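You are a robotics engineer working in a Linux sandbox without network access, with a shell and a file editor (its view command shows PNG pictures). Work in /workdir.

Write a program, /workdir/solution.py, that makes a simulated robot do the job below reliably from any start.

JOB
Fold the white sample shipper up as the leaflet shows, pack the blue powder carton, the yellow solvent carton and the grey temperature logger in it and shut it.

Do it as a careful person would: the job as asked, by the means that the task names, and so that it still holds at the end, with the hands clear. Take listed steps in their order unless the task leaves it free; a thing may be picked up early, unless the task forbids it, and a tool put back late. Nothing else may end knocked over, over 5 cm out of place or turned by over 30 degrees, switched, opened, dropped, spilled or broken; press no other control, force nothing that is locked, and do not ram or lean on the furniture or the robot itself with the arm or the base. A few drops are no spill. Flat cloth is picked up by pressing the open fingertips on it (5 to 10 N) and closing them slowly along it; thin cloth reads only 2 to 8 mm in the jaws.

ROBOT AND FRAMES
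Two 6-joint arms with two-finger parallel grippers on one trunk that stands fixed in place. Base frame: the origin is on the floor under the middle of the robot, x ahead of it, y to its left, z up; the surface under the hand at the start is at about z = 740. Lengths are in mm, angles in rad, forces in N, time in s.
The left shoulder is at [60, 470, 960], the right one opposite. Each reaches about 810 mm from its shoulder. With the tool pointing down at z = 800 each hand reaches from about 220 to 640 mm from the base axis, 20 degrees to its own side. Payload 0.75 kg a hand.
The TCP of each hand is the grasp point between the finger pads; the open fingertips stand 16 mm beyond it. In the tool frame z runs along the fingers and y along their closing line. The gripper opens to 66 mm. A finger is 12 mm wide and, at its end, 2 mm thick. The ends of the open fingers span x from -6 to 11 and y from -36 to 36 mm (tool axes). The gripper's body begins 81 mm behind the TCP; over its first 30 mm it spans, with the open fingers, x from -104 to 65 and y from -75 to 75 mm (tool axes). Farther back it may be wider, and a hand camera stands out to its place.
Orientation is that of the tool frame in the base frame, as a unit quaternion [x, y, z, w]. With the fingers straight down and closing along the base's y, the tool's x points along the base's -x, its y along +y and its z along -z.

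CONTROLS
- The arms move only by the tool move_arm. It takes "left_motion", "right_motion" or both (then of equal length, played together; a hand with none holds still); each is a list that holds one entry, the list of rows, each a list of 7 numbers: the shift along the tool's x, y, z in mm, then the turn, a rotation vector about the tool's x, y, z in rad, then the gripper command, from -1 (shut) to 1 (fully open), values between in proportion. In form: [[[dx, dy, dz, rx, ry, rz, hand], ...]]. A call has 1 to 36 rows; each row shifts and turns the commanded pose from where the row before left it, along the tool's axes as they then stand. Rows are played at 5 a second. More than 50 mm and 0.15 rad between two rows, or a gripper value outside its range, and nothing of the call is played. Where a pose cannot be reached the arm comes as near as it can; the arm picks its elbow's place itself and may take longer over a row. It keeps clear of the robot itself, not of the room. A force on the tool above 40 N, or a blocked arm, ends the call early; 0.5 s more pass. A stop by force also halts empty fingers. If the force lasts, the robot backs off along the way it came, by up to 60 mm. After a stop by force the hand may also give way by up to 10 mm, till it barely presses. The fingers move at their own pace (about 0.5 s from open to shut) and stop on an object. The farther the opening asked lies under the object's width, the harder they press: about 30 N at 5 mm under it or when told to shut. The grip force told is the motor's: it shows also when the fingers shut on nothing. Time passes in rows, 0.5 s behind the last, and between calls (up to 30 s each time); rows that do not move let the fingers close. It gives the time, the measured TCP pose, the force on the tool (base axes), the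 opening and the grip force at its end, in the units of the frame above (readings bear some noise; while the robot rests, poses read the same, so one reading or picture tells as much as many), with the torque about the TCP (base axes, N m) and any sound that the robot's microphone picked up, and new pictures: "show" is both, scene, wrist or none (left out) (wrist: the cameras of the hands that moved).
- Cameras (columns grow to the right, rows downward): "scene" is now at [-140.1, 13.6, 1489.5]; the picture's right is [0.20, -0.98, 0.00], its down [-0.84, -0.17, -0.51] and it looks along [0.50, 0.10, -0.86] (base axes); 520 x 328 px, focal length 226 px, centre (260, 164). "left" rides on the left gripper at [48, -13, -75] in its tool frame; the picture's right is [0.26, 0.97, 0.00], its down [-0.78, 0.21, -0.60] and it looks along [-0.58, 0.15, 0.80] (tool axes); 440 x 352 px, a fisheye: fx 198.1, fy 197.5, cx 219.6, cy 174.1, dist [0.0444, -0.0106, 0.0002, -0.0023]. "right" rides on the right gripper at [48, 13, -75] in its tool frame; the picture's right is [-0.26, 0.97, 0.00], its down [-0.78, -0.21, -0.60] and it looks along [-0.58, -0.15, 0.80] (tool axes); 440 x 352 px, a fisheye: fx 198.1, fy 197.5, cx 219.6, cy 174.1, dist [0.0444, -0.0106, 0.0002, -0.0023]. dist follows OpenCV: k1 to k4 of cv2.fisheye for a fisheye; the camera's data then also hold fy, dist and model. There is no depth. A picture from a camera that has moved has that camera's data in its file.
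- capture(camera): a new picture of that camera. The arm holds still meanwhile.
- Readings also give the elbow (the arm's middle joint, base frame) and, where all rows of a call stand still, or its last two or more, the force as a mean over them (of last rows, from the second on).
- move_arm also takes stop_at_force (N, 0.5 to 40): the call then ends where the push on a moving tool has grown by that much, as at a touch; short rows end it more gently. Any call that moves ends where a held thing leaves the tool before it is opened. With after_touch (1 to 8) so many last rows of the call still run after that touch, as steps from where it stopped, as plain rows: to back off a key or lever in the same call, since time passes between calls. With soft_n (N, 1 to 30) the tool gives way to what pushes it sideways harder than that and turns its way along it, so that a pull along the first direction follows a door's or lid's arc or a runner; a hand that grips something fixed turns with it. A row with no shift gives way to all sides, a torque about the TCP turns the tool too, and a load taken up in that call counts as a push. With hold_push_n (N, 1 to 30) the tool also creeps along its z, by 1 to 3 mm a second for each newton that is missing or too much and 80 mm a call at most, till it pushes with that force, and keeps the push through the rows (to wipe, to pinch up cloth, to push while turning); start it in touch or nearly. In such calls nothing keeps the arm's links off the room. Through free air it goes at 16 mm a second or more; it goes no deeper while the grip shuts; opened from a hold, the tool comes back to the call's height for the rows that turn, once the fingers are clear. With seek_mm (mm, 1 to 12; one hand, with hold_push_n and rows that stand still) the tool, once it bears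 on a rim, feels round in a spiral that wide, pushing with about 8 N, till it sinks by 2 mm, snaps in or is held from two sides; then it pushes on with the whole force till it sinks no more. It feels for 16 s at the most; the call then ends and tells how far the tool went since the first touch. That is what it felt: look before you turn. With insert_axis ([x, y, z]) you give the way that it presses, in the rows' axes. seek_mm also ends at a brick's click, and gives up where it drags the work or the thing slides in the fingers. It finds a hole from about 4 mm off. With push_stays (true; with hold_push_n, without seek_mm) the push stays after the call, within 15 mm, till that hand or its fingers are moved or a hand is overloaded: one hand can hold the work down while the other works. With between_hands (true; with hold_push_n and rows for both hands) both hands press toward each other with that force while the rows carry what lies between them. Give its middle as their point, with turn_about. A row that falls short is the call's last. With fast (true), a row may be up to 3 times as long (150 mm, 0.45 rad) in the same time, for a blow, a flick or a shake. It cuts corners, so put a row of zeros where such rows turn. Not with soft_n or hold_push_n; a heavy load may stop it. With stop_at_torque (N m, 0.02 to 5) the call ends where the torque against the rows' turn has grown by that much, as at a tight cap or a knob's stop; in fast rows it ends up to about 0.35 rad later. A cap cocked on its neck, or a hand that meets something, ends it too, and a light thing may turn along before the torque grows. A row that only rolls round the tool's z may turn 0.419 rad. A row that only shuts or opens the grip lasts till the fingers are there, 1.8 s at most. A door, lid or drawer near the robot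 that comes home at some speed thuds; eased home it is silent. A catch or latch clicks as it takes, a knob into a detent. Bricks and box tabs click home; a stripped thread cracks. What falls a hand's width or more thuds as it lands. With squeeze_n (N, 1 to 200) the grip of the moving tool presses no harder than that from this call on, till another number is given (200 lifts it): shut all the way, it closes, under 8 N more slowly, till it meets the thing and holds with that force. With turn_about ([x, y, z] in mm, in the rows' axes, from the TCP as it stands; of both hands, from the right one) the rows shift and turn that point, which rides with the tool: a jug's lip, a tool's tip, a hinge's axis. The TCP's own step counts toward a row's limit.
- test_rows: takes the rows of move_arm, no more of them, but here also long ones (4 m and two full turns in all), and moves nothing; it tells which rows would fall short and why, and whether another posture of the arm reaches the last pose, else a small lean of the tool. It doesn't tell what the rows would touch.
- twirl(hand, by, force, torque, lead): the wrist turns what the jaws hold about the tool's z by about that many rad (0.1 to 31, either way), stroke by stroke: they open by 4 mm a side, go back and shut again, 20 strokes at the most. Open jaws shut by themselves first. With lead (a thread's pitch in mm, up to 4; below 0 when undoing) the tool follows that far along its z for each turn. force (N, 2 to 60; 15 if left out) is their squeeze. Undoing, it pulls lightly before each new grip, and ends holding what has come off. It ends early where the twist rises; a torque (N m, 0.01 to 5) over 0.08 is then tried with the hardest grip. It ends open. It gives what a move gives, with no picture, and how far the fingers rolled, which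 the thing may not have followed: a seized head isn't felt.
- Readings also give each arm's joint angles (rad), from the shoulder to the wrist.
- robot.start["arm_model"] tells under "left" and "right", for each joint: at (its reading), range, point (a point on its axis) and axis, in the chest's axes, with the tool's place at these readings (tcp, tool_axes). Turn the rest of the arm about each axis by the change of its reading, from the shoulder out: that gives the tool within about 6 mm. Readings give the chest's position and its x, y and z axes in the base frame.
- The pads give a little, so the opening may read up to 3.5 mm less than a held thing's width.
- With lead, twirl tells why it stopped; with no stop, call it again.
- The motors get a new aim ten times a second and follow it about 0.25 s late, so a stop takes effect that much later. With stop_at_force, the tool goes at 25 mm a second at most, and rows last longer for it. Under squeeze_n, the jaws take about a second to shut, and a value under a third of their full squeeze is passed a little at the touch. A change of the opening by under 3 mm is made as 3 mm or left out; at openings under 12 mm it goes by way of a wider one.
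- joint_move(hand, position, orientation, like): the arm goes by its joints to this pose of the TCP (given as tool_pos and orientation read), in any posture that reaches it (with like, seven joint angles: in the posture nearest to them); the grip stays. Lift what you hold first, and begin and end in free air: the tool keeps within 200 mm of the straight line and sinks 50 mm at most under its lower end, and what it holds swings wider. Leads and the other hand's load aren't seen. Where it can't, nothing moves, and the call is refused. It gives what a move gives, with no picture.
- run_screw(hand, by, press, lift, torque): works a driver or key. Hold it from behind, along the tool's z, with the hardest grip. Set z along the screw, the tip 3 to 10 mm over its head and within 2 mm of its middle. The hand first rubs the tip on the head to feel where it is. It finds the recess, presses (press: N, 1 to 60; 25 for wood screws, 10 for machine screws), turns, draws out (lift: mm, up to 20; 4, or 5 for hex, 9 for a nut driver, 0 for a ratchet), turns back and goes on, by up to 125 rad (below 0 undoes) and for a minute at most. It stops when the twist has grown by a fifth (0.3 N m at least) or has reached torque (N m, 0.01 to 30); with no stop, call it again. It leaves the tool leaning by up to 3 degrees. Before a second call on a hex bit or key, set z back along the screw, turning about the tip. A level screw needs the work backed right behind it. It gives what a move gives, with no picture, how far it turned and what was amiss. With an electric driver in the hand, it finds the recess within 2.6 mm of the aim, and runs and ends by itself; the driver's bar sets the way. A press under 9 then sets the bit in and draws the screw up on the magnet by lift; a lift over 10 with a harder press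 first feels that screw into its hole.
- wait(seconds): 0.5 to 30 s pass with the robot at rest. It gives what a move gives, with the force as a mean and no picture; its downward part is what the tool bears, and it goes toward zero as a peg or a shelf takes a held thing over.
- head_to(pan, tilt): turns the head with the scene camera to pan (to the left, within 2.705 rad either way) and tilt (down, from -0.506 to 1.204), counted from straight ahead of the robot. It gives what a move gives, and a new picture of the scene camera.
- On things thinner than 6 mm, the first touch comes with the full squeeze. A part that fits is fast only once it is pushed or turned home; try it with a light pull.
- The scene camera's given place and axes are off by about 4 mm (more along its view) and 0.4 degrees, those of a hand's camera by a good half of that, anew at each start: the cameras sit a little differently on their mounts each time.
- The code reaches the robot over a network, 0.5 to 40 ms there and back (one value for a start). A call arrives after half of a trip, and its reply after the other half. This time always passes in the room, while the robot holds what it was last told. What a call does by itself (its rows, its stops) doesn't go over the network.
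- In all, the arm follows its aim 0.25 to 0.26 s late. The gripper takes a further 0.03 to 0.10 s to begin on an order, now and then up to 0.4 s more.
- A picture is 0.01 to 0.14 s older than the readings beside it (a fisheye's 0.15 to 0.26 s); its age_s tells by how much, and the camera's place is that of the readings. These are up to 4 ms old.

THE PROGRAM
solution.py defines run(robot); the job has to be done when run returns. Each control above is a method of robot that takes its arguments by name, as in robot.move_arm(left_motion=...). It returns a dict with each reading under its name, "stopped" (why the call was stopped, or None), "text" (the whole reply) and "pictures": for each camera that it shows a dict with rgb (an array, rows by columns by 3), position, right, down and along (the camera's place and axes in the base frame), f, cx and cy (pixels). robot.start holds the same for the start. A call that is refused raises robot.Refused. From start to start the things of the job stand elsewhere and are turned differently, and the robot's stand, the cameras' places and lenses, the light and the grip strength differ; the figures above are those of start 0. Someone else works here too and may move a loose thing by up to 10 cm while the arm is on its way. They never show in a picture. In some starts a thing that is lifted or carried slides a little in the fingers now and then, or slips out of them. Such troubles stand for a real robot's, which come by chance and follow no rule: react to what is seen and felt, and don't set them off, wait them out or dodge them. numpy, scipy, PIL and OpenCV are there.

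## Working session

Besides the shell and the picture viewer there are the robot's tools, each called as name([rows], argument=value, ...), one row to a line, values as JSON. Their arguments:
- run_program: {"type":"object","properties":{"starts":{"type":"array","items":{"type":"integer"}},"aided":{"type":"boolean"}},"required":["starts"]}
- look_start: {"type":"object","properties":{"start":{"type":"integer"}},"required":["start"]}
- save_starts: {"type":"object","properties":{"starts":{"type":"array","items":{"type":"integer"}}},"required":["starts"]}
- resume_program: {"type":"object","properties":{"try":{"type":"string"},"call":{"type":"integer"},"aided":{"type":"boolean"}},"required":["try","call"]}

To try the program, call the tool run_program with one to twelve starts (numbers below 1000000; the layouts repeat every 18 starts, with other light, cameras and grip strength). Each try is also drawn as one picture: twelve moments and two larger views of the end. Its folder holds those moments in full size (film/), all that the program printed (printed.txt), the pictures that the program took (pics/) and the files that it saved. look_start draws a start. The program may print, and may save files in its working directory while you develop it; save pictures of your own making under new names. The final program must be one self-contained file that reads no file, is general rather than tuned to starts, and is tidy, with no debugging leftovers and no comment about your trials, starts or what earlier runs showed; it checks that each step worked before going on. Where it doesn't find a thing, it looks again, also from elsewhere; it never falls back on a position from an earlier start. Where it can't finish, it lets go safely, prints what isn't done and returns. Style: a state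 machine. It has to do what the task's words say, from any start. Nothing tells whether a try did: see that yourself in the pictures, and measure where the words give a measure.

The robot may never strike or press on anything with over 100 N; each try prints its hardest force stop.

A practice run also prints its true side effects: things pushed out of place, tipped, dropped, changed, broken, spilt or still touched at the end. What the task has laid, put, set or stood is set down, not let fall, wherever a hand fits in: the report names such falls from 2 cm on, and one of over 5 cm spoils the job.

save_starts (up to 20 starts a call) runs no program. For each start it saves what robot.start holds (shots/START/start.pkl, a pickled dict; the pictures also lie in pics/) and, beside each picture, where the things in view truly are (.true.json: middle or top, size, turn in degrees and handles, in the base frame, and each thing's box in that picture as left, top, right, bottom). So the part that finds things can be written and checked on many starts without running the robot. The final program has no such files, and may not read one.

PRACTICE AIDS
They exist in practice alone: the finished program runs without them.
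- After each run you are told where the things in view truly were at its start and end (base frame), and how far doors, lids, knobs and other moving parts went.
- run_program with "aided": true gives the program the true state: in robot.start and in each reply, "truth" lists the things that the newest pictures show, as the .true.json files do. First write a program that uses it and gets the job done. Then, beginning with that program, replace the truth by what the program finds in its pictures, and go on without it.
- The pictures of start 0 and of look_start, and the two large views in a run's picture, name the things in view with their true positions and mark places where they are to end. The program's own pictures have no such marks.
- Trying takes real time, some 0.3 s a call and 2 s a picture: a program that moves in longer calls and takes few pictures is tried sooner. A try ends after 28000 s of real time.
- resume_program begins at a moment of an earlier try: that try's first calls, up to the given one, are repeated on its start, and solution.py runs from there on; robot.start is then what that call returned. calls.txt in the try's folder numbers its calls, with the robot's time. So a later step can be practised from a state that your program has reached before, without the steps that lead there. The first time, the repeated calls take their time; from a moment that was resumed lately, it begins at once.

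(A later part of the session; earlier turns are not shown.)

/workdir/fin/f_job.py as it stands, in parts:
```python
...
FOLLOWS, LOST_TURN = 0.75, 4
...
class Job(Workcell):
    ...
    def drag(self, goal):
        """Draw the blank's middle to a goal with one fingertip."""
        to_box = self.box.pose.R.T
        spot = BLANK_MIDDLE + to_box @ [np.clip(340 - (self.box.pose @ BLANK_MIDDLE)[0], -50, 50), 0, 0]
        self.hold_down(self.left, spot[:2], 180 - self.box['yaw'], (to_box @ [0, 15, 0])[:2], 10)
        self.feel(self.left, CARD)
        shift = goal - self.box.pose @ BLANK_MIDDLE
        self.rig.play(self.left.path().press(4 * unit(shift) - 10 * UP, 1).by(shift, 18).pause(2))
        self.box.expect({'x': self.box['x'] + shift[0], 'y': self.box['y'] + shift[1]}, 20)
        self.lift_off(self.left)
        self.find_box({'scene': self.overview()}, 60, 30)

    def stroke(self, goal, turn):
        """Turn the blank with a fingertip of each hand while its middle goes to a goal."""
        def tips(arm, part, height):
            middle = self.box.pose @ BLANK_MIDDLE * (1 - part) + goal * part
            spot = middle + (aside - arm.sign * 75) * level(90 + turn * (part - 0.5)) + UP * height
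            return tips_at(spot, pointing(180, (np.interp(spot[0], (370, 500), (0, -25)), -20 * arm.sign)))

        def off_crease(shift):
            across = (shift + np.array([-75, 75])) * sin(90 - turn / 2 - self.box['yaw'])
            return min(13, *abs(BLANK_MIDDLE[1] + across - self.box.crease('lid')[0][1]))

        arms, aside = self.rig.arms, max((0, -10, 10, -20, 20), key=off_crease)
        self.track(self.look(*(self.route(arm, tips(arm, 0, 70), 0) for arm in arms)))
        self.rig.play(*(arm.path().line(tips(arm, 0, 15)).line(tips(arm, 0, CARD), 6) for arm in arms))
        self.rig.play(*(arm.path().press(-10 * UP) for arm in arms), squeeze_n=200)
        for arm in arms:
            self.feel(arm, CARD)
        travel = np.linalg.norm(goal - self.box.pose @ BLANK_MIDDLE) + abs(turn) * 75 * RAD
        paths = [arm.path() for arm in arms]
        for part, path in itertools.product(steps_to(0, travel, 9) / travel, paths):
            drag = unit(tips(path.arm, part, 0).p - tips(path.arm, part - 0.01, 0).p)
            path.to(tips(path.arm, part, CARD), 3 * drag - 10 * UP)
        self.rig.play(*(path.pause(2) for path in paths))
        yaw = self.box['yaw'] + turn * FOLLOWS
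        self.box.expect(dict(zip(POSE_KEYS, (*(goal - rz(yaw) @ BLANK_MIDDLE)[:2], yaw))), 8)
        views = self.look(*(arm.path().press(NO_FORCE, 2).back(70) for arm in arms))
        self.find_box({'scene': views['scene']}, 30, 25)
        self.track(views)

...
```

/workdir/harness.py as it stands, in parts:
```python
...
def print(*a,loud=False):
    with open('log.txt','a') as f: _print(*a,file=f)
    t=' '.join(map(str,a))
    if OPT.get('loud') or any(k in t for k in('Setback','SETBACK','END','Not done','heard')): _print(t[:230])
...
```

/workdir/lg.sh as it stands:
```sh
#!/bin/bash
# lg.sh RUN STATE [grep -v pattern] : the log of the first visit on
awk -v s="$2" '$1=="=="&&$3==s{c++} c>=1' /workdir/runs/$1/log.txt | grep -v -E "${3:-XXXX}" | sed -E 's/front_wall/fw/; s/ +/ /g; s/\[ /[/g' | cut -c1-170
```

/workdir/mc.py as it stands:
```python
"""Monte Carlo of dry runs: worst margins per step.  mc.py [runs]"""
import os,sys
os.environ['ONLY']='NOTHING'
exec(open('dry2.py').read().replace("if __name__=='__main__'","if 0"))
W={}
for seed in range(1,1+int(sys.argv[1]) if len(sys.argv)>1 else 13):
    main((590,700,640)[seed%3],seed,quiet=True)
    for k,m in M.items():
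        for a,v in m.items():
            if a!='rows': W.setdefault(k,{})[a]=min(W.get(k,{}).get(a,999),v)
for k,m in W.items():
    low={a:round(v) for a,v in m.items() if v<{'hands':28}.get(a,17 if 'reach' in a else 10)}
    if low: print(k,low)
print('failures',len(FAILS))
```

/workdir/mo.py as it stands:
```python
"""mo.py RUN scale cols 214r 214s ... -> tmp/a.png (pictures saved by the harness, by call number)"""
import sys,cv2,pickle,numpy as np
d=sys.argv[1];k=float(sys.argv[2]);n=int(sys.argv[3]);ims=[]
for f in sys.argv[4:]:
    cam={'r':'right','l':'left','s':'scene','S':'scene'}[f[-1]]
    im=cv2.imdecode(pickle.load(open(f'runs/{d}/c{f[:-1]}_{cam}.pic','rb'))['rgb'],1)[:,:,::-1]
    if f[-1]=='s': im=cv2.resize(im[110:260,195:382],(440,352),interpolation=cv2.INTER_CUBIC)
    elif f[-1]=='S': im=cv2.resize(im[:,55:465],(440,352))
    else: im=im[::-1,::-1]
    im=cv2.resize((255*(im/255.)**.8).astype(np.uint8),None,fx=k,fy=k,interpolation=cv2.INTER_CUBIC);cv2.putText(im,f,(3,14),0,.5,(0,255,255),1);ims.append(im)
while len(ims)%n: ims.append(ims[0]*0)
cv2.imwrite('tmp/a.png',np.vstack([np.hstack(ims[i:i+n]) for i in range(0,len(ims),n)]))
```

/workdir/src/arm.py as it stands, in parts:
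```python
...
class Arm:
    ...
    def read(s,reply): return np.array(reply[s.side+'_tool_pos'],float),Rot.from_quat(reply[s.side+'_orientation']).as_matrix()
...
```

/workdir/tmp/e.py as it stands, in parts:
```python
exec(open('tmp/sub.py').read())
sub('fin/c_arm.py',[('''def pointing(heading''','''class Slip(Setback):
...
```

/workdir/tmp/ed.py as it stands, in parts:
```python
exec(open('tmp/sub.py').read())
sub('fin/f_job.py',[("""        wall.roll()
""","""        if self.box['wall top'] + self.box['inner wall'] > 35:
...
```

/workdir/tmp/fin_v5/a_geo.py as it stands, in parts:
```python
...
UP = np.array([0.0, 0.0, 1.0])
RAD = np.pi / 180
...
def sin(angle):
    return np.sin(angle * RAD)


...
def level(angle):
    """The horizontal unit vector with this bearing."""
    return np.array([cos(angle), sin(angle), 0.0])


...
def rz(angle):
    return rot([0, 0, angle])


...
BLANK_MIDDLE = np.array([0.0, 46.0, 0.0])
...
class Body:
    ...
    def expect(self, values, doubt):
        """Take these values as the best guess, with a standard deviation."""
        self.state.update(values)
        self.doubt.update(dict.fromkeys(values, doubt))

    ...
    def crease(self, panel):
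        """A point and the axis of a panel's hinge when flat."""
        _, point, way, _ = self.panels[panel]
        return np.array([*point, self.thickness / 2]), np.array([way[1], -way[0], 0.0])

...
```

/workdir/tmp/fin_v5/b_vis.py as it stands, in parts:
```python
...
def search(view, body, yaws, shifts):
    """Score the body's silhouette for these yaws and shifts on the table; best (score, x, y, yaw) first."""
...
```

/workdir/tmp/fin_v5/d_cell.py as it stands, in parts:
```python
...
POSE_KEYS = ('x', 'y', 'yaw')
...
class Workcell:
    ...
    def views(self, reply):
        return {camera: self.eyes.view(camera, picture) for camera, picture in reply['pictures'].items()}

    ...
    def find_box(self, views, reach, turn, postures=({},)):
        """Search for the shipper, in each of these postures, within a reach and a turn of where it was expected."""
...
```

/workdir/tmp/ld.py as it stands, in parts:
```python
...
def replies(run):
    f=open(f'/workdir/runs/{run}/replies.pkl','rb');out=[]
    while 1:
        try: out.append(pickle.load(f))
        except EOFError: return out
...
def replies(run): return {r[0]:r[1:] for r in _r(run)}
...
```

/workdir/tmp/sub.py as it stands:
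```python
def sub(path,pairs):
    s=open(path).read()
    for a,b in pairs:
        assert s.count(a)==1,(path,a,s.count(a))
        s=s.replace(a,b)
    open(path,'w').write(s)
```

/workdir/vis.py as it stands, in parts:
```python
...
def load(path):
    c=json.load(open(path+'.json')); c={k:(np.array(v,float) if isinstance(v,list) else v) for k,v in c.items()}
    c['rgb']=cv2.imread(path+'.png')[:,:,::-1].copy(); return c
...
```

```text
truly, at the start (base frame, mm): white sample shipper middle [561.0, 250.0, 741.0], turned 0.0 degrees; blue powder carton middle [521.0, -51.0, 755.0], turned 76.0 degrees; white sample shipper inside top [561.0, 252.0, 743.0], turned 0.0 degrees; yellow solvent carton middle [375.0, 153.0, 755.0], turned -8.0 degrees; grey temperature logger middle [401.0, -36.0, 749.0], turned -91.0 degrees; white sample shipper left side middle [453.0, 251.0, 741.0], turned to 0.0 degrees (shut 90.0, open 0.0); white sample shipper left front ear middle [452.0, 168.0, 741.0], turned to -0.0 degrees (shut 90.0, open 0.0); white sample shipper left back ear middle [453.0, 331.0, 741.0], turned to 0.0 degrees (shut 90.0, open 0.0); white sample shipper front wall middle [560.0, 170.0, 741.0], turned to -0.0 degrees (shut 90.0, open 0.0); white sample shipper wall top middle [560.0, 145.0, 741.0], turned to -0.0 degrees (shut 90.0, open 0.0); white sample shipper inner wall middle [560.0, 120.0, 741.0], turned to 0.0 degrees (shut 90.0, open 0.0); white sample shipper left lid wing middle [464.0, 410.0, 741.0], turned to 0.0 degrees (shut 90.0, open 0.0); white sample shipper back wall middle [561.0, 331.0, 741.0], turned to -0.0 degrees (shut 90.0, open 0.0); white sample shipper lid middle [562.0, 407.0, 741.0], turned to -0.0 degrees (shut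 90.0, open 0.0); white sample shipper right side middle [669.0, 250.0, 741.0], turned to 0.0 degrees (shut 90.0, open 0.0); white sample shipper right front ear middle [668.0, 167.0, 741.0], turned to -0.0 degrees (shut 90.0, open 0.0)
truly, at the end (base frame, mm): white sample shipper inside top [375.0, -36.0, 743.0], turned -1.0 degrees; white sample shipper wall top middle [374.0, -94.0, 785.0], turned to 89.8 degrees (shut 90.0, open 0.0); white sample shipper front wall middle [374.0, -97.0, 763.0], turned to 89.3 degrees (shut 90.0, open 0.0); white sample shipper inner wall middle [374.0, -90.0, 763.0], turned to 89.3 degrees (shut 90.0, open 0.0); white sample shipper lid flap middle [374.0, -85.0, 766.0], turned to 86.0 degrees (shut 90.0, open 0.0)
truly, parts that move: white sample shipper left side turns from 90 (shut) to 0 (open) degrees: 0 at the start, 0 to 149.2 on the way, 89.2 at the end; white sample shipper left front ear turns from 90 (shut) to 0 (open) degrees: -0 at the start, -39.1 to 150.7 on the way, 89.5 at the end; white sample shipper left back ear turns from 90 (shut) to 0 (open) degrees: 0 at the start, -39 to 150.4 on the way, 89.3 at the end; white sample shipper front wall turns from 90 (shut) to 0 (open) degrees: -0 at the start, -2.4 to 90.5 on the way, 89.3 at the end; white sample shipper wall top turns from 90 (shut) to 0 (open) degrees: -0 at the start, -0.5 to 98 on the way, 89.8 at the end; white sample shipper inner wall turns from 90 (shut) to 0 (open) degrees: 0 at the start, 0 to 109.6 on the way, 89.3 at the end; white sample shipper left lid wing turns from 90 (shut) to 0 (open) degrees: 0 at the start, 0 to 151.5 on the way, 88.2 at the end; white sample shipper back wall turns from 90 (shut) to 0 (open) degrees: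 -0 at the start, -5.8 to 90.6 on the way, 87 at the end
27 SETBACK [('clear', 1717), ('run', 1588)]
Setback while moving the items out of the way: the yellow carton is not between the fingers.
183 seat.draw_down heard: click, click
END t=844 real=895 at 375 -38 -1 err 2 1 0 LW88(+2) LBE89(-1) LFE90(-7) LS89(+4) IW89(+6) FL86(-27) LID93(+1) WT90(-9) BW87(-5) FW89(+1) RW88(+1) RBE89(-0) RS89(-0) RFE90(-6)

start 402: the program ran to its end; ended at 790 s after 236 calls; force stops 0; side effects: none; picture: runs/077_start402/film.png
truly, at the start (base frame, mm): white sample shipper middle [484.0, 194.0, 741.0], turned -25.0 degrees; blue powder carton middle [381.0, -28.0, 755.0], turned -158.0 degrees; white sample shipper inside top [485.0, 196.0, 743.0], turned -25.0 degrees; yellow solvent carton middle [301.0, -129.0, 755.0], turned 76.0 degrees; grey temperature logger middle [505.0, -204.0, 749.0], turned -115.0 degrees; white sample shipper left front ear middle [351.0, 164.0, 741.0], turned to -0.0 degrees (shut 90.0, open 0.0); white sample shipper left side middle [386.0, 240.0, 741.0], turned to 0.0 degrees (shut 90.0, open 0.0); white sample shipper wall top middle [440.0, 98.0, 741.0], turned to -0.0 degrees (shut 90.0, open 0.0); white sample shipper inner wall middle [429.0, 76.0, 741.0], turned to 0.0 degrees (shut 90.0, open 0.0); white sample shipper front wall middle [450.0, 121.0, 741.0], turned to -0.0 degrees (shut 90.0, open 0.0); white sample shipper left back ear middle [420.0, 312.0, 741.0], turned to 0.0 degrees (shut 90.0, open 0.0); white sample shipper back wall middle [518.0, 268.0, 741.0], turned to -0.0 degrees (shut 90.0, open 0.0); white sample shipper right front ear middle [547.0, 74.0, 741.0], turned to -0.0 degrees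 (shut 90.0, open 0.0); white sample shipper right side middle [582.0, 149.0, 741.0], turned to 0.0 degrees (shut 90.0, open 0.0); white sample shipper left lid wing middle [462.0, 380.0, 741.0], turned to 0.0 degrees (shut 90.0, open 0.0); white sample shipper lid middle [550.0, 336.0, 741.0], turned to -0.0 degrees (shut 90.0, open 0.0)
truly, at the end (base frame, mm): white sample shipper inside top [387.0, -30.0, 743.0], turned -1.0 degrees; white sample shipper wall top middle [386.0, -87.0, 785.0], turned to 89.2 degrees (shut 90.0, open 0.0); white sample shipper front wall middle [386.0, -91.0, 763.0], turned to 89.3 degrees (shut 90.0, open 0.0); white sample shipper inner wall middle [386.0, -84.0, 763.0], turned to 89.9 degrees (shut 90.0, open 0.0); white sample shipper lid flap middle [386.0, -79.0, 765.0], turned to 85.4 degrees (shut 90.0, open 0.0)
truly, parts that move: white sample shipper left front ear turns from 90 (shut) to 0 (open) degrees: -0 at the start, -38.3 to 150.7 on the way, 89.5 at the end; white sample shipper left side turns from 90 (shut) to 0 (open) degrees: 0 at the start, 0 to 149 on the way, 89.5 at the end; white sample shipper wall top turns from 90 (shut) to 0 (open) degrees: -0 at the start, -0.6 to 97.8 on the way, 89.2 at the end; white sample shipper inner wall turns from 90 (shut) to 0 (open) degrees: 0 at the start, 0 to 109.2 on the way, 89.9 at the end; white sample shipper front wall turns from 90 (shut) to 0 (open) degrees: -0 at the start, -1.6 to 90 on the way, 89.3 at the end; white sample shipper left back ear turns from 90 (shut) to 0 (open) degrees: 0 at the start, -38.2 to 149.8 on the way, 89.3 at the end; white sample shipper back wall turns from 90 (shut) to 0 (open) degrees: -0 at the start, -2.4 to 90.6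 on the way, 87.1 at the end; white sample shipper right front ear turns from 90 (shut) to 0 (open) degrees: -0 at the start, -30.9 to 151.5 on the way, 89.6 at the end
161 seat.draw_down heard: click, click
END t=790 real=842 at 387 -31 -1 err -3 -0 -0 LW88(+2) LBE89(-1) LS90(+3) LID94(+3) IW90(+4) BW87(-3) FL85(-26) LFE90(-7) WT89(-9) FW89(+0) RFE90(-2) RW88(+1) RBE89(-1) RS90(+3)

start 503: the program ran to its end; ended at 812 s after 248 calls; force stops 0; side effects: none; picture: runs/077_start503/film.png
truly, at the start (base frame, mm): white sample shipper middle [320.0, 231.0, 741.0], turned -84.0 degrees; blue powder carton middle [241.0, -142.0, 755.0], turned 34.0 degrees; white sample shipper inside top [322.0, 231.0, 743.0], turned -84.0 degrees; yellow solvent carton middle [456.0, -21.0, 755.0], turned 104.0 degrees; grey temperature logger middle [318.0, 14.0, 749.0], turned -83.0 degrees; white sample shipper left lid wing middle [468.0, 345.0, 741.0], turned to 0.0 degrees (shut 90.0, open 0.0); white sample shipper left back ear middle [388.0, 347.0, 741.0], turned to 0.0 degrees (shut 90.0, open 0.0); white sample shipper lid middle [475.0, 248.0, 741.0], turned to -0.0 degrees (shut 90.0, open 0.0); white sample shipper back wall middle [400.0, 239.0, 741.0], turned to -0.0 degrees (shut 90.0, open 0.0); white sample shipper lid flap middle [546.0, 255.0, 741.0], turned to 0.0 degrees (shut 90.0, open 0.0); white sample shipper left side middle [308.0, 338.0, 741.0], turned to 0.0 degrees (shut 90.0, open 0.0); white sample shipper right lid wing middle [488.0, 151.0, 741.0], turned to 0.0 degrees (shut 90.0, open 0.0); white sample shipper right back ear middle [411.0, 132.0, 741.0], turned to 0.0 degrees (shut 90.0, open 0.0); white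 sample shipper right front ear middle [249.0, 115.0, 741.0], turned to -0.0 degrees (shut 90.0, open 0.0); shipper leaflet middle [716.0, 202.0, 873.0], turned -87.0 degrees; white sample shipper right side middle [332.0, 123.0, 741.0], turned to 0.0 degrees (shut 90.0, open 0.0)
truly, at the end (base frame, mm): white sample shipper inside top [380.0, -33.0, 743.0], turned 0.0 degrees; white sample shipper wall top middle [380.0, -90.0, 785.0], turned to 88.7 degrees (shut 90.0, open 0.0); white sample shipper front wall middle [380.0, -94.0, 763.0], turned to 89.3 degrees (shut 90.0, open 0.0); white sample shipper inner wall middle [380.0, -87.0, 764.0], turned to 90.3 degrees (shut 90.0, open 0.0)
truly, parts that move: white sample shipper left lid wing turns from 90 (shut) to 0 (open) degrees: 0 at the start, 0 to 152.1 on the way, 89.2 at the end; white sample shipper left back ear turns from 90 (shut) to 0 (open) degrees: 0 at the start, -32.3 to 150.2 on the way, 89.3 at the end; white sample shipper lid turns from 90 (shut) to 0 (open) degrees: -0 at the start, -0.4 to 95 on the way, 95 at the end; white sample shipper back wall turns from 90 (shut) to 0 (open) degrees: -0 at the start, -2.9 to 90.6 on the way, 87.2 at the end; white sample shipper lid flap turns from 90 (shut) to 0 (open) degrees: 0 at the start, -15.6 to 112.6 on the way, 84.5 at the end; white sample shipper left side turns from 90 (shut) to 0 (open) degrees: 0 at the start, 0 to 147.6 on the way, 89.6 at the end; white sample shipper right lid wing turns from 90 (shut) to 0 (open) degrees: 0 at the start, 0 to 149.9 on the way, 87.6 at the end; white sample shipper right back ear turns from 90 (shut) to 0 (open) degrees: 0 at the start, -25.2 to 152.1 on the way, 89.3 at the end
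173 seat.draw_down heard: click, click
END t=812 real=833 at 380 -34 0 err 2 2 0 LS90(+3) LFE90(-6) LBE89(-2) LW89(-1) RFE90(-6) FW89(-1) BW87(-2) RS90(+1) WT89(-6) IW90(+6) LID95(-3) FL84(-24) RW88(+1) RBE89(-1)

start 604: the program ran to its end; ended at 817 s after 243 calls; force stops 0; side effects: none; picture: runs/077_start604/film.png
truly, at the start (base frame, mm): white sample shipper middle [465.0, 260.0, 741.0], turned -13.0 degrees; blue powder carton middle [433.0, -108.0, 755.0], turned -106.0 degrees; white sample shipper inside top [466.0, 262.0, 743.0], turned -13.0 degrees; yellow solvent carton middle [514.0, -34.0, 755.0], turned -171.0 degrees; grey temperature logger middle [383.0, 52.0, 749.0], turned 150.0 degrees; white sample shipper left side middle [360.0, 284.0, 741.0], turned to 0.0 degrees (shut 90.0, open 0.0); white sample shipper left back ear middle [378.0, 363.0, 741.0], turned to 0.0 degrees (shut 90.0, open 0.0); white sample shipper back wall middle [483.0, 339.0, 741.0], turned to -0.0 degrees (shut 90.0, open 0.0); white sample shipper left front ear middle [342.0, 204.0, 741.0], turned to -0.0 degrees (shut 90.0, open 0.0); white sample shipper front wall middle [447.0, 182.0, 741.0], turned to -0.0 degrees (shut 90.0, open 0.0); white sample shipper left lid wing middle [406.0, 437.0, 741.0], turned to 0.0 degrees (shut 90.0, open 0.0); white sample shipper lid middle [500.0, 413.0, 741.0], turned to -0.0 degrees (shut 90.0, open 0.0); white sample shipper wall top middle [442.0, 157.0, 741.0], turned to -0.0 degrees (shut 90.0, open 0.0); white sample shipper inner wall middle [436.0, 134.0, 741.0], turned to 0.0 degrees (shut 90.0, open 0.0); white sample shipper right side middle [571.0, 236.0, 741.0], turned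 to 0.0 degrees (shut 90.0, open 0.0); white sample shipper right back ear middle [588.0, 314.0, 741.0], turned to 0.0 degrees (shut 90.0, open 0.0)
truly, at the end (base frame, mm): white sample shipper inside top [378.0, -38.0, 743.0], turned -1.0 degrees; white sample shipper wall top middle [376.0, -96.0, 784.0], turned to 90.8 degrees (shut 90.0, open 0.0); white sample shipper front wall middle [376.0, -99.0, 763.0], turned to 89.3 degrees (shut 90.0, open 0.0); white sample shipper inner wall middle [377.0, -92.0, 763.0], turned to 88.2 degrees (shut 90.0, open 0.0); white sample shipper lid flap middle [377.0, -88.0, 766.0], turned to 86.0 degrees (shut 90.0, open 0.0)
truly, parts that move: white sample shipper left side turns from 90 (shut) to 0 (open) degrees: 0 at the start, 0 to 147.9 on the way, 89.8 at the end; white sample shipper left back ear turns from 90 (shut) to 0 (open) degrees: 0 at the start, -33.8 to 150 on the way, 89.3 at the end; white sample shipper back wall turns from 90 (shut) to 0 (open) degrees: -0 at the start, -2.7 to 90.6 on the way, 87.1 at the end; white sample shipper left front ear turns from 90 (shut) to 0 (open) degrees: -0 at the start, -33.9 to 151.4 on the way, 89.6 at the end; white sample shipper front wall turns from 90 (shut) to 0 (open) degrees: -0 at the start, -2.4 to 90 on the way, 89.3 at the end; white sample shipper left lid wing turns from 90 (shut) to 0 (open) degrees: 0 at the start, 0 to 150.4 on the way, 88.1 at the end; white sample shipper lid turns from 90 (shut) to 0 (open) degrees: -0 at the start, -0.8 to 93.5 on the way, 93.5 at the end; white sample shipper wall top turns from 90 (shut) to 0 (open) degrees: -0 at the start, -0.6 to 97.8 on the way, 90.8 at the end
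168 seat.draw_down heard: click, click
END t=817 real=813 at 378 -40 -1 err 2 -0 0 LW88(+1) LBE89(-0) LS90(+3) LID94(-0) BW87(-3) FL86(-25) LFE90(-9) IW88(+8) FW89(-0) WT91(-8) RW88(+2) RBE89(-1) RS90(+1) RFE90(-8)

start 705: the program ran to its end; ended at 1021 s after 342 calls; force stops 0; side effects: none; picture: runs/077_start705/film.png
truly, at the start (base frame, mm): white sample shipper middle [472.0, 174.0, 741.0], turned 70.0 degrees; blue powder carton middle [359.0, -209.0, 755.0], turned 82.0 degrees; white sample shipper inside top [470.0, 175.0, 743.0], turned 70.0 degrees; yellow solvent carton middle [327.0, -8.0, 755.0], turned -170.0 degrees; grey temperature logger middle [524.0, -60.0, 749.0], turned -137.0 degrees; white sample shipper right back ear middle [433.0, 303.0, 741.0], turned to 0.0 degrees (shut 90.0, open 0.0); white sample shipper right side middle [508.0, 276.0, 741.0], turned to 0.0 degrees (shut 90.0, open 0.0); white sample shipper back wall middle [396.0, 201.0, 741.0], turned to -0.0 degrees (shut 90.0, open 0.0); white sample shipper right lid wing middle [355.0, 320.0, 741.0], turned to 0.0 degrees (shut 90.0, open 0.0); white sample shipper lid middle [325.0, 227.0, 741.0], turned to -0.0 degrees (shut 90.0, open 0.0); white sample shipper right front ear middle [586.0, 248.0, 741.0], turned to -0.0 degrees (shut 90.0, open 0.0); white sample shipper front wall middle [548.0, 147.0, 741.0], turned to -0.0 degrees (shut 90.0, open 0.0); white sample shipper lid flap middle [258.0, 251.0, 741.0], turned to 0.0 degrees (shut 90.0, open 0.0); white sample shipper left back ear middle [360.0, 100.0, 741.0], turned to 0.0 degrees (shut 90.0, open 0.0); white sample shipper wall top middle [572.0, 139.0, 741.0], turned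 to -0.0 degrees (shut 90.0, open 0.0); white sample shipper left side middle [436.0, 72.0, 741.0], turned to 0.0 degrees (shut 90.0, open 0.0)
truly, at the end (base frame, mm): white sample shipper inside top [386.0, -31.0, 743.0], turned 0.0 degrees; white sample shipper wall top middle [387.0, -89.0, 785.0], turned to 87.7 degrees (shut 90.0, open 0.0); white sample shipper front wall middle [387.0, -92.0, 763.0], turned to 89.3 degrees (shut 90.0, open 0.0); white sample shipper inner wall middle [387.0, -85.0, 764.0], turned to 91.4 degrees (shut 90.0, open 0.0); white sample shipper lid flap middle [387.0, -81.0, 765.0], turned to 85.3 degrees (shut 90.0, open 0.0)
truly, parts that move: white sample shipper right back ear turns from 90 (shut) to 0 (open) degrees: 0 at the start, -28.5 to 146.6 on the way, 89.3 at the end; white sample shipper right side turns from 90 (shut) to 0 (open) degrees: 0 at the start, 0 to 146.8 on the way, 89.4 at the end; white sample shipper back wall turns from 90 (shut) to 0 (open) degrees: -0 at the start, -3.9 to 90.6 on the way, 87.1 at the end; white sample shipper right lid wing turns from 90 (shut) to 0 (open) degrees: 0 at the start, -0.1 to 151.4 on the way, 88.3 at the end; white sample shipper lid turns from 90 (shut) to 0 (open) degrees: -0 at the start, -0.3 to 94.1 on the way, 94.1 at the end; white sample shipper right front ear turns from 90 (shut) to 0 (open) degrees: -0 at the start, -28.5 to 150.6 on the way, 89.5 at the end; white sample shipper front wall turns from 90 (shut) to 0 (open) degrees: -0 at the start, -2.9 to 90 on the way, 89.3 at the end; white sample shipper lid flap turns from 90 (shut) to 0 (open) degrees: 0 at the start, -15.6 to 110.9 on the way, 85.3 at the end
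46 SETBACK [('place', 1783), ('slide', 1776), ('stroke', 1760), ('find_box', 1105)]
Setback while bringing the blank between the hands: the shipper is not to be seen.
57 SETBACK [('place', 1783), ('slide', 1776), ('stroke', 1760), ('find_box', 1105)]
Setback while bringing the blank between the hands: the shipper is not to be seen.
68 SETBACK [('place', 1783), ('slide', 1776), ('stroke', 1760), ('find_box', 1105)]
Setback while bringing the blank between the hands: the shipper is not to be seen.
270 lock.press_rim heard: click, click
END t=1021 real=1026 at 386 -33 0 err -4 -1 -0 RW88(+1) FL85(-27) RBE89(-2) LID94(+2) BW87(-2) RS89(+3) LS89(+3) LBE89(-2) LFE90(-6) LW87(-1) RFE90(-6) FW89(-0) WT88(-6) IW91(+5)

start 806: the program ran to its end; ended at 136 s after 65 calls; force stops 0; side effects: none; picture: runs/077_start806/film.png
truly, at the start (base frame, mm): white sample shipper middle [549.0, 216.0, 741.0], turned 0.0 degrees; blue powder carton middle [548.0, -167.0, 755.0], turned 106.0 degrees; white sample shipper inside top [549.0, 218.0, 743.0], turned 0.0 degrees; yellow solvent carton middle [494.0, -44.0, 755.0], turned -28.0 degrees; grey temperature logger middle [332.0, -15.0, 749.0], turned -72.0 degrees; white sample shipper left side middle [441.0, 215.0, 741.0], turned to 0.0 degrees (shut 90.0, open 0.0); white sample shipper left back ear middle [440.0, 295.0, 741.0], turned to 0.0 degrees (shut 90.0, open 0.0); white sample shipper left front ear middle [442.0, 132.0, 741.0], turned to -0.0 degrees (shut 90.0, open 0.0); white sample shipper left lid wing middle [450.0, 374.0, 741.0], turned to 0.0 degrees (shut 90.0, open 0.0); white sample shipper back wall middle [548.0, 297.0, 741.0], turned to -0.0 degrees (shut 90.0,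 open 0.0); white sample shipper front wall middle [550.0, 135.0, 741.0], turned to -0.0 degrees (shut 90.0, open 0.0); white sample shipper wall top middle [550.0, 110.0, 741.0], turned to -0.0 degrees (shut 90.0, open 0.0); white sample shipper lid middle [548.0, 372.0, 741.0], turned to -0.0 degrees (shut 90.0, open 0.0); white sample shipper inner wall middle [550.0, 86.0, 741.0], turned to 0.0 degrees (shut 90.0, open 0.0); white sample shipper lid flap middle [547.0, 443.0, 741.0], turned to 0.0 degrees (shut 90.0, open 0.0); white sample shipper right side middle [657.0, 217.0, 741.0], turned to 0.0 degrees (shut 90.0, open 0.0)
truly, at the end (base frame, mm): white sample shipper middle [549.0, 216.0, 741.0], turned 0.0 degrees; blue powder carton middle [637.0, -124.0, 755.0], turned 103.0 degrees; white sample shipper inside top [549.0, 218.0, 743.0], turned 0.0 degrees; yellow solvent carton middle [310.0, -242.0, 755.0], turned -1.0 degrees; grey temperature logger middle [402.0, -242.0, 749.0], turned 0.0 degrees; white sample shipper left lid wing middle [450.0, 374.0, 741.0], turned to 0.0 degrees (shut 90.0, open 0.0); white sample shipper left back ear middle [440.0, 295.0, 741.0], turned to 0.0 degrees (shut 90.0, open 0.0); white sample shipper lid flap middle [547.0, 443.0, 741.0], turned to 0.0 degrees (shut 90.0, open 0.0); white sample shipper lid middle [548.0, 372.0, 741.0], turned to -0.0 degrees (shut 90.0, open 0.0); white sample shipper left side middle [441.0, 215.0, 741.0], turned to 0.0 degrees (shut 90.0, open 0.0); white sample shipper back wall middle [548.0, 297.0, 741.0], turned to -0.0 degrees (shut 90.0, open 0.0); white sample shipper left front ear middle [442.0, 132.0, 741.0], turned to -0.0 degrees (shut 90.0, open 0.0)
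truly, parts that move: white sample shipper left side turns from 90 (shut) to 0 (open) degrees: 0 at the start, 0 to 0 on the way, 0 at the end; white sample shipper left back ear turns from 90 (shut) to 0 (open) degrees: 0 at the start, 0 to 0 on the way, 0 at the end; white sample shipper left front ear turns from 90 (shut) to 0 (open) degrees: -0 at the start, -0 to -0 on the way, -0 at the end; white sample shipper left lid wing turns from 90 (shut) to 0 (open) degrees: 0 at the start, 0 to 0 on the way, 0 at the end; white sample shipper back wall turns from 90 (shut) to 0 (open) degrees: -0 at the start, -0 to -0 on the way, -0 at the end; white sample shipper front wall turns from 90 (shut) to 0 (open) degrees: -0 at the start, -0 to -0 on the way, -0 at the end; white sample shipper wall top turns from 90 (shut) to 0 (open) degrees: -0 at the start, -0 to -0 on the way, -0 at the end; white sample shipper lid turns from 90 (shut) to 0 (open) degrees: -0 at the start, -0 to -0 on the way, -0 at the end
14 SETBACK [('clear', 1716), ('approach', 1576)]
Setback while moving the items out of the way: the blue carton is not where it was.
33 SETBACK [('clear', 1720)]
Setback while moving the items out of the way: there is no room to grip the blue carton.
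39 SETBACK [('clear', 1720)]
Setback while moving the items out of the way: there is no room to grip the blue carton.
45 SETBACK [('clear', 1720)]
Setback while moving the items out of the way: there is no room to grip the blue carton.
52 SETBACK [('clear', 1720)]
Setback while moving the items out of the way: there is no room to grip the blue carton.
59 SETBACK [('clear', 1720)]
Setback while moving the items out of the way: there is no room to grip the blue carton.
65 SETBACK [('clear', 1720)]
END t=136 real=102 at 549 216 0 err 1 -3 1
```

```bash
cd /workdir && sed -n '/PLACE/,/SIDES/p' runs/077_start705/log.txt | grep -v -E 'feel|^Setback' | cut -c1-110 | head -40; ./lg.sh 077_start705 FRONT_WALL | sed '/== .* LID/q' | cut -c1-140; python3 mo.py 077_start705 1.6 2 46s 41s
```

```text
== 31 PLACE t=102 real=77
32 drag.hold_down 267-0 at 472 174 70 err -1 -1 0 
36 drag.find_box 172-0 at 475 51 75 err -1 -2 0 
37 slide.stroke 313-0 at 475 51 75 err -2 -2 -0 
41 stroke.find_box 159-0 at 479 4 46 err -1 0 -0 
41 slide.stroke 358-0 at 479 4 46 err -2 -1 -0 
42 slide.stroke 322-0 at 479 4 46 err -1 -1 -0 
46 SETBACK [('place', 1783), ('slide', 1776), ('stroke', 1760), ('find_box', 1105)]
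52 recover.find_box 218-0 at 467 -7 26 err 1 -1 -0 
== 52 PLACE t=148 real=113
53 slide.stroke 328-0 at 467 -7 26 err -1 -1 -0 
57 SETBACK [('place', 1783), ('slide', 1776), ('stroke', 1760), ('find_box', 1105)]
63 recover.find_box 216-0 at 458 -11 11 err 1 0 0 
== 63 PLACE t=171 real=130
64 slide.stroke 332-0 at 458 -11 11 err -1 -1 0 
68 SETBACK [('place', 1783), ('slide', 1776), ('stroke', 1760), ('find_box', 1105)]
74 recover.find_box 218-0 at 450 -11 -1 err 0 -0 0 
== 74 PLACE t=195 real=146
75 slide.stroke 364-0 at 450 -11 -1 err -1 -1 -0 
79 stroke.find_box 140-0 at 439 -18 -17 err -2 0 -0 
79 slide.stroke 352-0 at 439 -18 -17 err -1 -1 -1 
80 slide.stroke 368-0 at 439 -18 -17 err -2 -1 -1 
84 stroke.find_box 147-0 at 439 -17 -31 err -3 0 0 
84 slide.stroke 350-0 at 439 -17 -31 err -2 -1 0 
85 slide.stroke 357-0 at 439 -17 -31 err -2 -2 -0 
89 stroke.find_box 160-0 at 433 -11 -40 err -2 -2 0 
89 slide.stroke 349-0 at 433 -11 -40 err -2 -2 -0 
90 slide.stroke 352-0 at 433 -11 -40 err -2 -2 -0 
94 stroke.find_box 156-0 at 426 -7 -45 err -1 -1 -0 
94 slide.stroke 351-0 at 426 -7 -45 err -2 -1 -0 
95 slide.stroke 334-0 at 426 -7 -45 err -2 -1 -0 
99 stroke.find_box 150-0 at 420 -4 -48 err -0 -1 -1 
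99 slide.stroke 331-0 at 420 -4 -48 err -1 -2 -1 
100 slide.stroke 332-1 at 420 -4 -48 err -1 -2 -1 
104 stroke.find_box 156-0 at 416 -1 -51 err -1 -2 0 
104 slide.stroke 340-0 at 416 -1 -51 err -1 -2 0 
105 slide.stroke 329-0 at 416 -1 -51 err -2 -2 0 
109 stroke.find_box 151-0 at 412 0 -52 err -1 -0 -0 
109 slide.stroke 333-0 at 412 0 -52 err -1 -1 -1 
110 slide.stroke 324-0 at 412 0 -52 err -1 -1 -1 
== 239 FRONT_WALL t=656 real=664
240 rock.hold_down 306-0 at 378 36 2 err -2 -1 -1 
242 rock.take 208-0 at 379 37 2 err -3 1 -1 
248 fw.rock 211-0 211-0 211-0 at 380 30 2 err -3 1 -1 FW18(+1)
249 fw.hold_down 246-0 at 380 30 2 err -3 -1 -1 
251 fw.roll_flat 238-0 at 382 28 2 err -2 -1 -1 
268 inspect.find_box 441-0 at 381 30 2 err -3 -0 -1 RS89(+2) LS89(-1) RFE90(-2) FW89(-0) WT79(+6) IW100(-4)
268 fw.inspect 440-0 433-0 441-0 432-0 at 381 30 2 err -3 -0 -1 RFE90(-4) WT79(+11) IW100(-9)
268 fw.inspect 443-0 at 381 30 2 err -3 -0 -1 RFE90(-5) WT79(+12) IW100(-9)
== 268 FRONT_WALL t=752 real=791
== 268 LOCK t=752 real=791
269 lock.press_rim 215-0 at 381 30 2 err -2 -0 -1 
270 lock.press_rim heard: click, click
== 272 LID t=768 real=804
```

View /workdir/tmp/a.png

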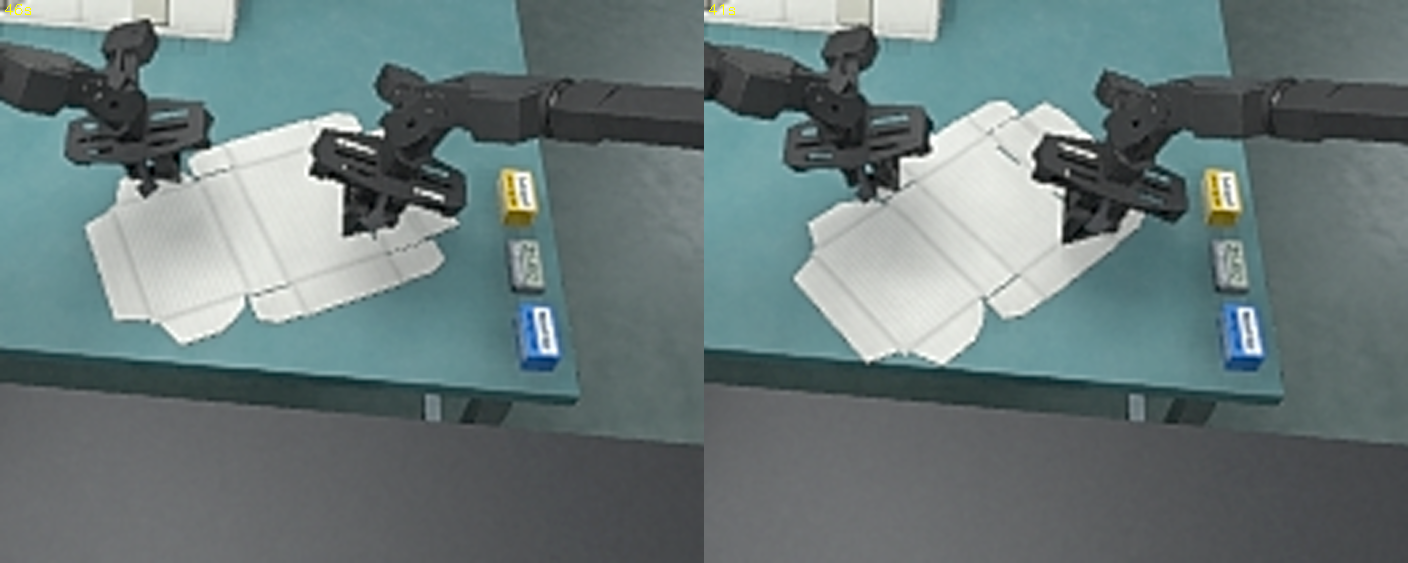

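```bash
cd /workdir && cat > tmp/strokes.py <<'E'
import pickle,glob,sys,re,numpy as np
V=len(sys.argv)>2
for d in sorted(glob.glob('runs/'+sys.argv[1])):
    f=open(d+'/replies.pkl','rb');R=[];box=None
    while 1:
        try: n,name,w,kw,r,t=pickle.load(f)
        except EOFError: break
        for x in t or []:
            if x['name']=='white sample shipper': box=x
        R.append((n,w,kw,r,box))
    out=[]
    for i,(n,w,kw,r,b) in enumerate(R):
        if w.endswith('slide.stroke') and 'squeeze_n' in kw and i+2<len(R) and not R[i+1][3]['stopped']:
            a,c=r,R[i+1][3];b2=R[i+2][4]
            ang=lambda r:np.degrees(np.arctan2(*(np.array(r['left_tool_pos'])-r['right_tool_pos'])[1::-1]))
            turn=ang(c)-ang(a);got=(b2['yaw']-b['yaw']+180)%360-180
            if abs(turn)>25: out.append(f'{got/turn:.2f}')
            if V: print(n,f'{turn:.0f} {got:.0f}',*[np.round(x[s+'_contact_force']).astype(int) for s in('left','right') for x in(a,c)],[x[s+'_tool_pos'][2] for s in('left','right') for x in(a,c)])
    ff=[r['right_finger_force'] for n,w,kw,r,b in R if w=='pack.put_in']
    lifts=sum(w.endswith('work.bite') for n,w,kw,r,b in R)//2,sum(w.endswith('turn_over') for n,w,kw,r,b in R)//3
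    print(d[5:],*out,'| strokes',sum(w.endswith('slide.stroke') for n,w,kw,r,b in R)//5,'grip',max(ff,default=0),'bites/turns',lifts)
E
python3 tmp/strokes.py '07[067]*' | cut -c1-140; python3 tmp/strokes.py 077_start705 v | head -8;python3 tmp/strokes.py 076_start183 v | head -5
```

```text
070_start162 0.27 0.32 0.37 0.45 0.26 0.28 | strokes 14 grip 26.3 bites/turns (3, 2)
070_start164 0.71 0.56 0.55 | strokes 6 grip 0 bites/turns (4, 2)
070_start165 0.76 0.66 0.81 0.65 0.65 | strokes 8 grip 33.8 bites/turns (2, 2)
070_start166 0.76 0.67 | strokes 5 grip 31.5 bites/turns (2, 1)
070_start167 0.74 0.63 | strokes 5 grip 33.3 bites/turns (2, 2)
070_start168 0.84 0.67 0.66 | strokes 4 grip 31.7 bites/turns (2, 2)
070_start169 0.74 0.71 0.58 | strokes 6 grip 33.7 bites/turns (2, 2)
070_start170 0.53 0.39 0.51 0.51 0.38 | strokes 9 grip 33.0 bites/turns (2, 2)
070_start171 0.89 0.71 0.58 | strokes 6 grip 24.7 bites/turns (2, 2)
070_start172 0.80 0.63 0.67 | strokes 6 grip 33.2 bites/turns (2, 2)
070_start174 1.03 0.81 0.62 0.68 0.68 | strokes 9 grip 33.4 bites/turns (2, 2)
070_start176 0.85 0.91 0.76 0.72 | strokes 5 grip 24.6 bites/turns (2, 2)
076_start177 0.31 0.38 0.32 0.39 0.47 0.28 | strokes 12 grip 23.5 bites/turns (2, 2)
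076_start178 0.80 0.73 | strokes 4 grip 33.3 bites/turns (2, 2)
076_start179 0.77 0.53 0.37 | strokes 9 grip 33.4 bites/turns (2, 1)
076_start180 0.58 0.75 0.69 | strokes 6 grip 31.1 bites/turns (2, 2)
076_start181 0.74 0.54 0.66 0.66 0.66 | strokes 7 grip 33.2 bites/turns (2, 2)
076_start182 0.68 0.54 0.48 | strokes 8 grip 25.5 bites/turns (2, 2)
076_start183 0.82 0.65 0.68 0.76 | strokes 8 grip 23.6 bites/turns (2, 2)
076_start184 0.82 0.64 0.56 | strokes 6 grip 25.5 bites/turns (2, 2)
076_start185 0.50 0.34 | strokes 8 grip 33.3 bites/turns (2, 2)
076_start186 0.77 0.60 0.52 | strokes 5 grip 29.4 bites/turns (2, 2)
076_start187 0.61 0.64 0.52 0.50 | strokes 7 grip 22.4 bites/turns (3, 2)
076_start188 0.41 0.27 0.32 0.37 0.52 0.43 | strokes 12 grip 21.6 bites/turns (2, 1)
077_start189 0.86 0.67 0.56 | strokes 6 grip 21.7 bites/turns (2, 2)
077_start190 0.87 0.73 | strokes 4 grip 26.4 bites/turns (2, 2)
077_start191 0.82 0.89 0.69 | strokes 6 grip 33.3 bites/turns (2, 2)
077_start192 0.51 0.32 0.27 0.30 0.48 0.86 0.69 0.55 0.35 | strokes 15 grip 33.1 bites/turns (3, 2)
077_start193 0.43 0.50 0.57 0.39 | strokes 12 grip 33.1 bites/turns (2, 2)
077_start194 0.79 0.90 0.76 | strokes 6 grip 33.3 bites/turns (2, 2)
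077_start301 0.86 0.84 0.70 0.67 | strokes 7 grip 33.2 bites/turns (2, 2)
077_start402 0.76 0.59 0.45 | strokes 6 grip 28.5 bites/turns (2, 2)
077_start503 0.78 0.39 0.31 0.22 | strokes 9 grip 31.2 bites/turns (2, 1)
077_start604 0.83 0.78 0.71 | strokes 5 grip 29.6 bites/turns (2, 2)
077_start705 0.52 0.37 0.28 0.24 0.29 0.28 0.29 0.57 0.36 | strokes 20 grip 30.3 bites/turns (3, 2)
077_start806 | strokes 0 grip 0 bites/turns (0, 0)
39 -56 -29 [-5  3 14] [-8  9 13] [-2 -1  9] [-3 -6  7] [761.2, 760.9, 762.4, 757.8]
44 -54 -20 [ 5 -5  9] [-11   7  15] [ 2  0 10] [ -3 -11  11] [761.5, 761.0, 762.7, 758.0]
55 -54 -15 [ 2  0 11] [-10   8  16] [7 8 9] [ -1 -10  10] [761.5, 760.7, 762.4, 758.2]
66 -54 -13 [-2  2 13] [-11   8  14] [-4 -4 10] [ 0 -8 10] [761.3, 761.0, 762.4, 758.1]
77 -54 -16 [ 3 -1 11] [-11   9  14] [5 5 9] [ 2 -3  6] [761.3, 760.7, 762.4, 759.5]
82 -50 -14 [ 2 -1 14] [-10   7  14] [-4 -4 11] [-3 -7  6] [761.2, 760.8, 762.8, 758.9]
87 -31 -9 [ 1  0 10] [-12   8  14] [ 0 -1  9] [13  6  6] [761.1, 760.8, 762.8, 759.4]
92 -21 -5 [-1  0 13] [-2 -2  9] [-1 -1 10] [11  5  5] [760.9, 761.4, 762.2, 759.9]
39 -55 -45 [-2  2 12] [-10   9  14] [-4 -6 11] [ -2 -10  10] [761.3, 760.8, 762.5, 758.2]
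44 -54 -35 [ 5 -1 12] [-10   7  13] [-4 -3  9] [ -2 -12  11] [761.2, 760.8, 762.3, 758.7]
59 -54 -37 [-4  2 12] [-11  10  15] [-1 -2  8] [ 0 -8 10] [761.5, 760.6, 762.5, 758.6]
64 -10 -9 [-2  0 10] [ 4 -8  7] [ 2  2 10] [5 0 4] [761.4, 761.1, 761.6, 760.5]
69 8 8 [-1  1 13] [11 -5  6] [-1 -3 10] [-12  -8  13] [761.0, 761.5, 760.3, 761.0]
```

```bash
cd /workdir
python3 - <<'E'
exec(open('tmp/sub.py').read())
sub('fin/f_job.py',[('''    def stroke(self, goal, turn):
''','''    def lever(self, arm, turn):
        """How far from the blank's middle a fingertip can turn it: on flat card even if it slides, and off the creases."""
        flat = max(self.box['left side'], self.box['right side']) < 30
        ways = -arm.sign * np.array([level(90 + turn * part - self.box['yaw']) for part in (-0.5, -0.25, 0, 0.25)])
        longest = np.clip(72 / abs(ways[:, 0]).max(), 92, 118) if flat else np.clip(36 / abs(ways[0, 0]), 80, 95)
        creases = np.array([self.box.crease(panel)[0][1] for panel in ('lid', 'front wall')]) - BLANK_MIDDLE[1]
        return max(longest - np.arange(0, 30, 4), key=lambda length: min(10, *abs(length * ways[0, 1] - creases)))

    def stroke(self, goal, turn):
'''),('''            spot = middle + (aside - arm.sign * 75) * level(90 + turn * (part - 0.5)) + UP * height
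''','''            spot = middle - arm.sign * levers[arm] * level(90 + turn * (part - 0.5)) + UP * height
'''),('''        def off_crease(shift):
            across = (shift + np.array([-75, 75])) * sin(90 - turn / 2 - self.box['yaw'])
            return min(13, *abs(BLANK_MIDDLE[1] + across - self.box.crease('lid')[0][1]))

        arms, aside = self.rig.arms, max((0, -10, 10, -20, 20), key=off_crease)
''','''        arms, levers = self.rig.arms, {arm: self.lever(arm, turn) for arm in self.rig.arms}
'''),('''        travel = np.linalg.norm(goal - self.box.pose @ BLANK_MIDDLE) + abs(turn) * 75 * RAD
''','''        shift = goal - self.box.pose @ BLANK_MIDDLE
        travel = np.linalg.norm(shift) + abs(turn) * RAD * max(levers.values())
'''),('''        yaw = self.box['yaw'] + turn * FOLLOWS
        self.box.expect(dict(zip(POSE_KEYS, (*(goal - rz(yaw) @ BLANK_MIDDLE)[:2], yaw))), 8)
''','''        yaw = self.box['yaw'] + 0.6 * turn
        self.box.expect(dict(zip(POSE_KEYS, (*(goal - 0.3 * shift - rz(yaw) @ BLANK_MIDDLE)[:2], yaw))), 8)
'''),('''self.find_box({'scene': views['scene']}, 30, 25)''','''self.find_box({'scene': views['scene']}, 60, 35)''')])
E
./b.sh && python3 mc.py 3 2>&1 | tail; ./b.sh "stop='SIDES', resume='077_start705/snap31'"
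```

```text
2130 solution.py
front_wall.seat.draw_down {'rfing': 7}
lid.fold {'lbox': 9}
shut.tuck_in {'lbox': -11}
shut.lift_off {'lbox': -10}
failures 0
2256 solution.py
```

resume_program(try="077_start705", call=31, aided=true)

```text
start 705: the program ran to its end; ended at 204 s after 39 calls; force stops 0; side effects: none; picture: runs/078_start705/film.png
truly, at the start (base frame, mm): white sample shipper middle [472.0, 174.0, 741.0], turned 70.0 degrees; blue powder carton middle [359.0, -209.0, 755.0], turned 82.0 degrees; white sample shipper inside top [470.0, 175.0, 743.0], turned 70.0 degrees; yellow solvent carton middle [327.0, -8.0, 755.0], turned -170.0 degrees; grey temperature logger middle [524.0, -60.0, 749.0], turned -137.0 degrees; white sample shipper right back ear middle [433.0, 303.0, 741.0], turned to 0.0 degrees (shut 90.0, open 0.0); white sample shipper right side middle [508.0, 276.0, 741.0], turned to 0.0 degrees (shut 90.0, open 0.0); white sample shipper back wall middle [396.0, 201.0, 741.0], turned to -0.0 degrees (shut 90.0, open 0.0); white sample shipper right lid wing middle [355.0, 320.0, 741.0], turned to 0.0 degrees (shut 90.0, open 0.0); white sample shipper lid middle [325.0, 227.0, 741.0], turned to -0.0 degrees (shut 90.0, open 0.0); white sample shipper right front ear middle [586.0, 248.0, 741.0], turned to -0.0 degrees (shut 90.0, open 0.0); white sample shipper front wall middle [548.0, 147.0, 741.0], turned to -0.0 degrees (shut 90.0, open 0.0); white sample shipper lid flap middle [258.0, 251.0, 741.0], turned to 0.0 degrees (shut 90.0, open 0.0); white sample shipper left back ear middle [360.0, 100.0, 741.0], turned to 0.0 degrees (shut 90.0, open 0.0); white sample shipper wall top middle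 [572.0, 139.0, 741.0], turned to -0.0 degrees (shut 90.0, open 0.0); white sample shipper left side middle [436.0, 72.0, 741.0], turned to 0.0 degrees (shut 90.0, open 0.0)
truly, at the end (base frame, mm): white sample shipper middle [401.0, -2.0, 742.0], turned -55.0 degrees; blue powder carton middle [313.0, -243.0, 755.0], turned -179.0 degrees; white sample shipper inside top [402.0, -1.0, 743.0], turned -55.0 degrees; yellow solvent carton middle [494.0, -242.0, 755.0], turned -179.0 degrees; grey temperature logger middle [404.0, -243.0, 749.0], turned -180.0 degrees; white sample shipper right front ear middle [396.0, -138.0, 742.0], turned to 0.2 degrees (shut 90.0, open 0.0); white sample shipper left lid wing middle [474.0, 170.0, 742.0], turned to 1.2 degrees (shut 90.0, open 0.0); white sample shipper left back ear middle [404.0, 133.0, 742.0], turned to 0.3 degrees (shut 90.0, open 0.0); white sample shipper left side middle [338.0, 87.0, 742.0], turned to 0.3 degrees (shut 90.0, open 0.0)
truly, parts that move: white sample shipper right back ear turns from 90 (shut) to 0 (open) degrees: 0 at the start, 0 to 0.3 on the way, 0.3 at the end; white sample shipper right side turns from 90 (shut) to 0 (open) degrees: 0 at the start, 0 to 0.4 on the way, 0.4 at the end; white sample shipper back wall turns from 90 (shut) to 0 (open) degrees: -0 at the start, -0.2 to -0 on the way, -0 at the end; white sample shipper right lid wing turns from 90 (shut) to 0 (open) degrees: 0 at the start, 0 to 0.7 on the way, 0.7 at the end; white sample shipper lid turns from 90 (shut) to 0 (open) degrees: -0 at the start, -0 to 0.2 on the way, 0 at the end; white sample shipper right front ear turns from 90 (shut) to 0 (open) degrees: -0 at the start, -0 to 0.2 on the way,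 0.2 at the end; white sample shipper front wall turns from 90 (shut) to 0 (open) degrees: -0 at the start, -0.1 to 0.2 on the way, 0 at the end; white sample shipper lid flap turns from 90 (shut) to 0 (open) degrees: 0 at the start, 0 to 0.6 on the way, 0.6 at the end
END t=204 real=105 at 401 -2 -55 err -3 -1 -0
```

```bash
cd /workdir && python3 tmp/strokes.py '078*' v; grep -E 'find_box' runs/078*/log.txt
```

```text
39 -56 -47 [ 5 -2 13] [-9  7 14] [ 4  4 10] [-1 -7  6] [761.2, 760.9, 762.1, 757.9]
44 -55 -34 [-1  0 11] [-11   7  14] [-4 -5 11] [ -2 -10  12] [761.1, 760.7, 762.4, 757.6]
49 -58 -49 [ 2 -1 16] [-10   5  13] [3 4 8] [-3 -8  9] [761.1, 760.4, 763.1, 757.6]
54 1 0 [ 3 -2 12] [  6 -11   8] [-3  0 12] [ -6 -11  11] [761.1, 761.1, 760.8, 760.7]
078_start705 0.83 0.62 0.85 | strokes 4 grip 0 bites/turns (0, 0)
36 drag.find_box 172-0 at 473 52 75 err -1 -0 -0 
41 stroke.find_box 174-0 at 457 -4 28 err 1 0 -0 
46 stroke.find_box 152-0 at 435 -11 -6 err 0 0 -0 
51 stroke.find_box 160-0 at 403 -17 -55 err -0 -1 -0 
56 stroke.find_box 163-0 at 401 -2 -55 err -1 0 0 
```

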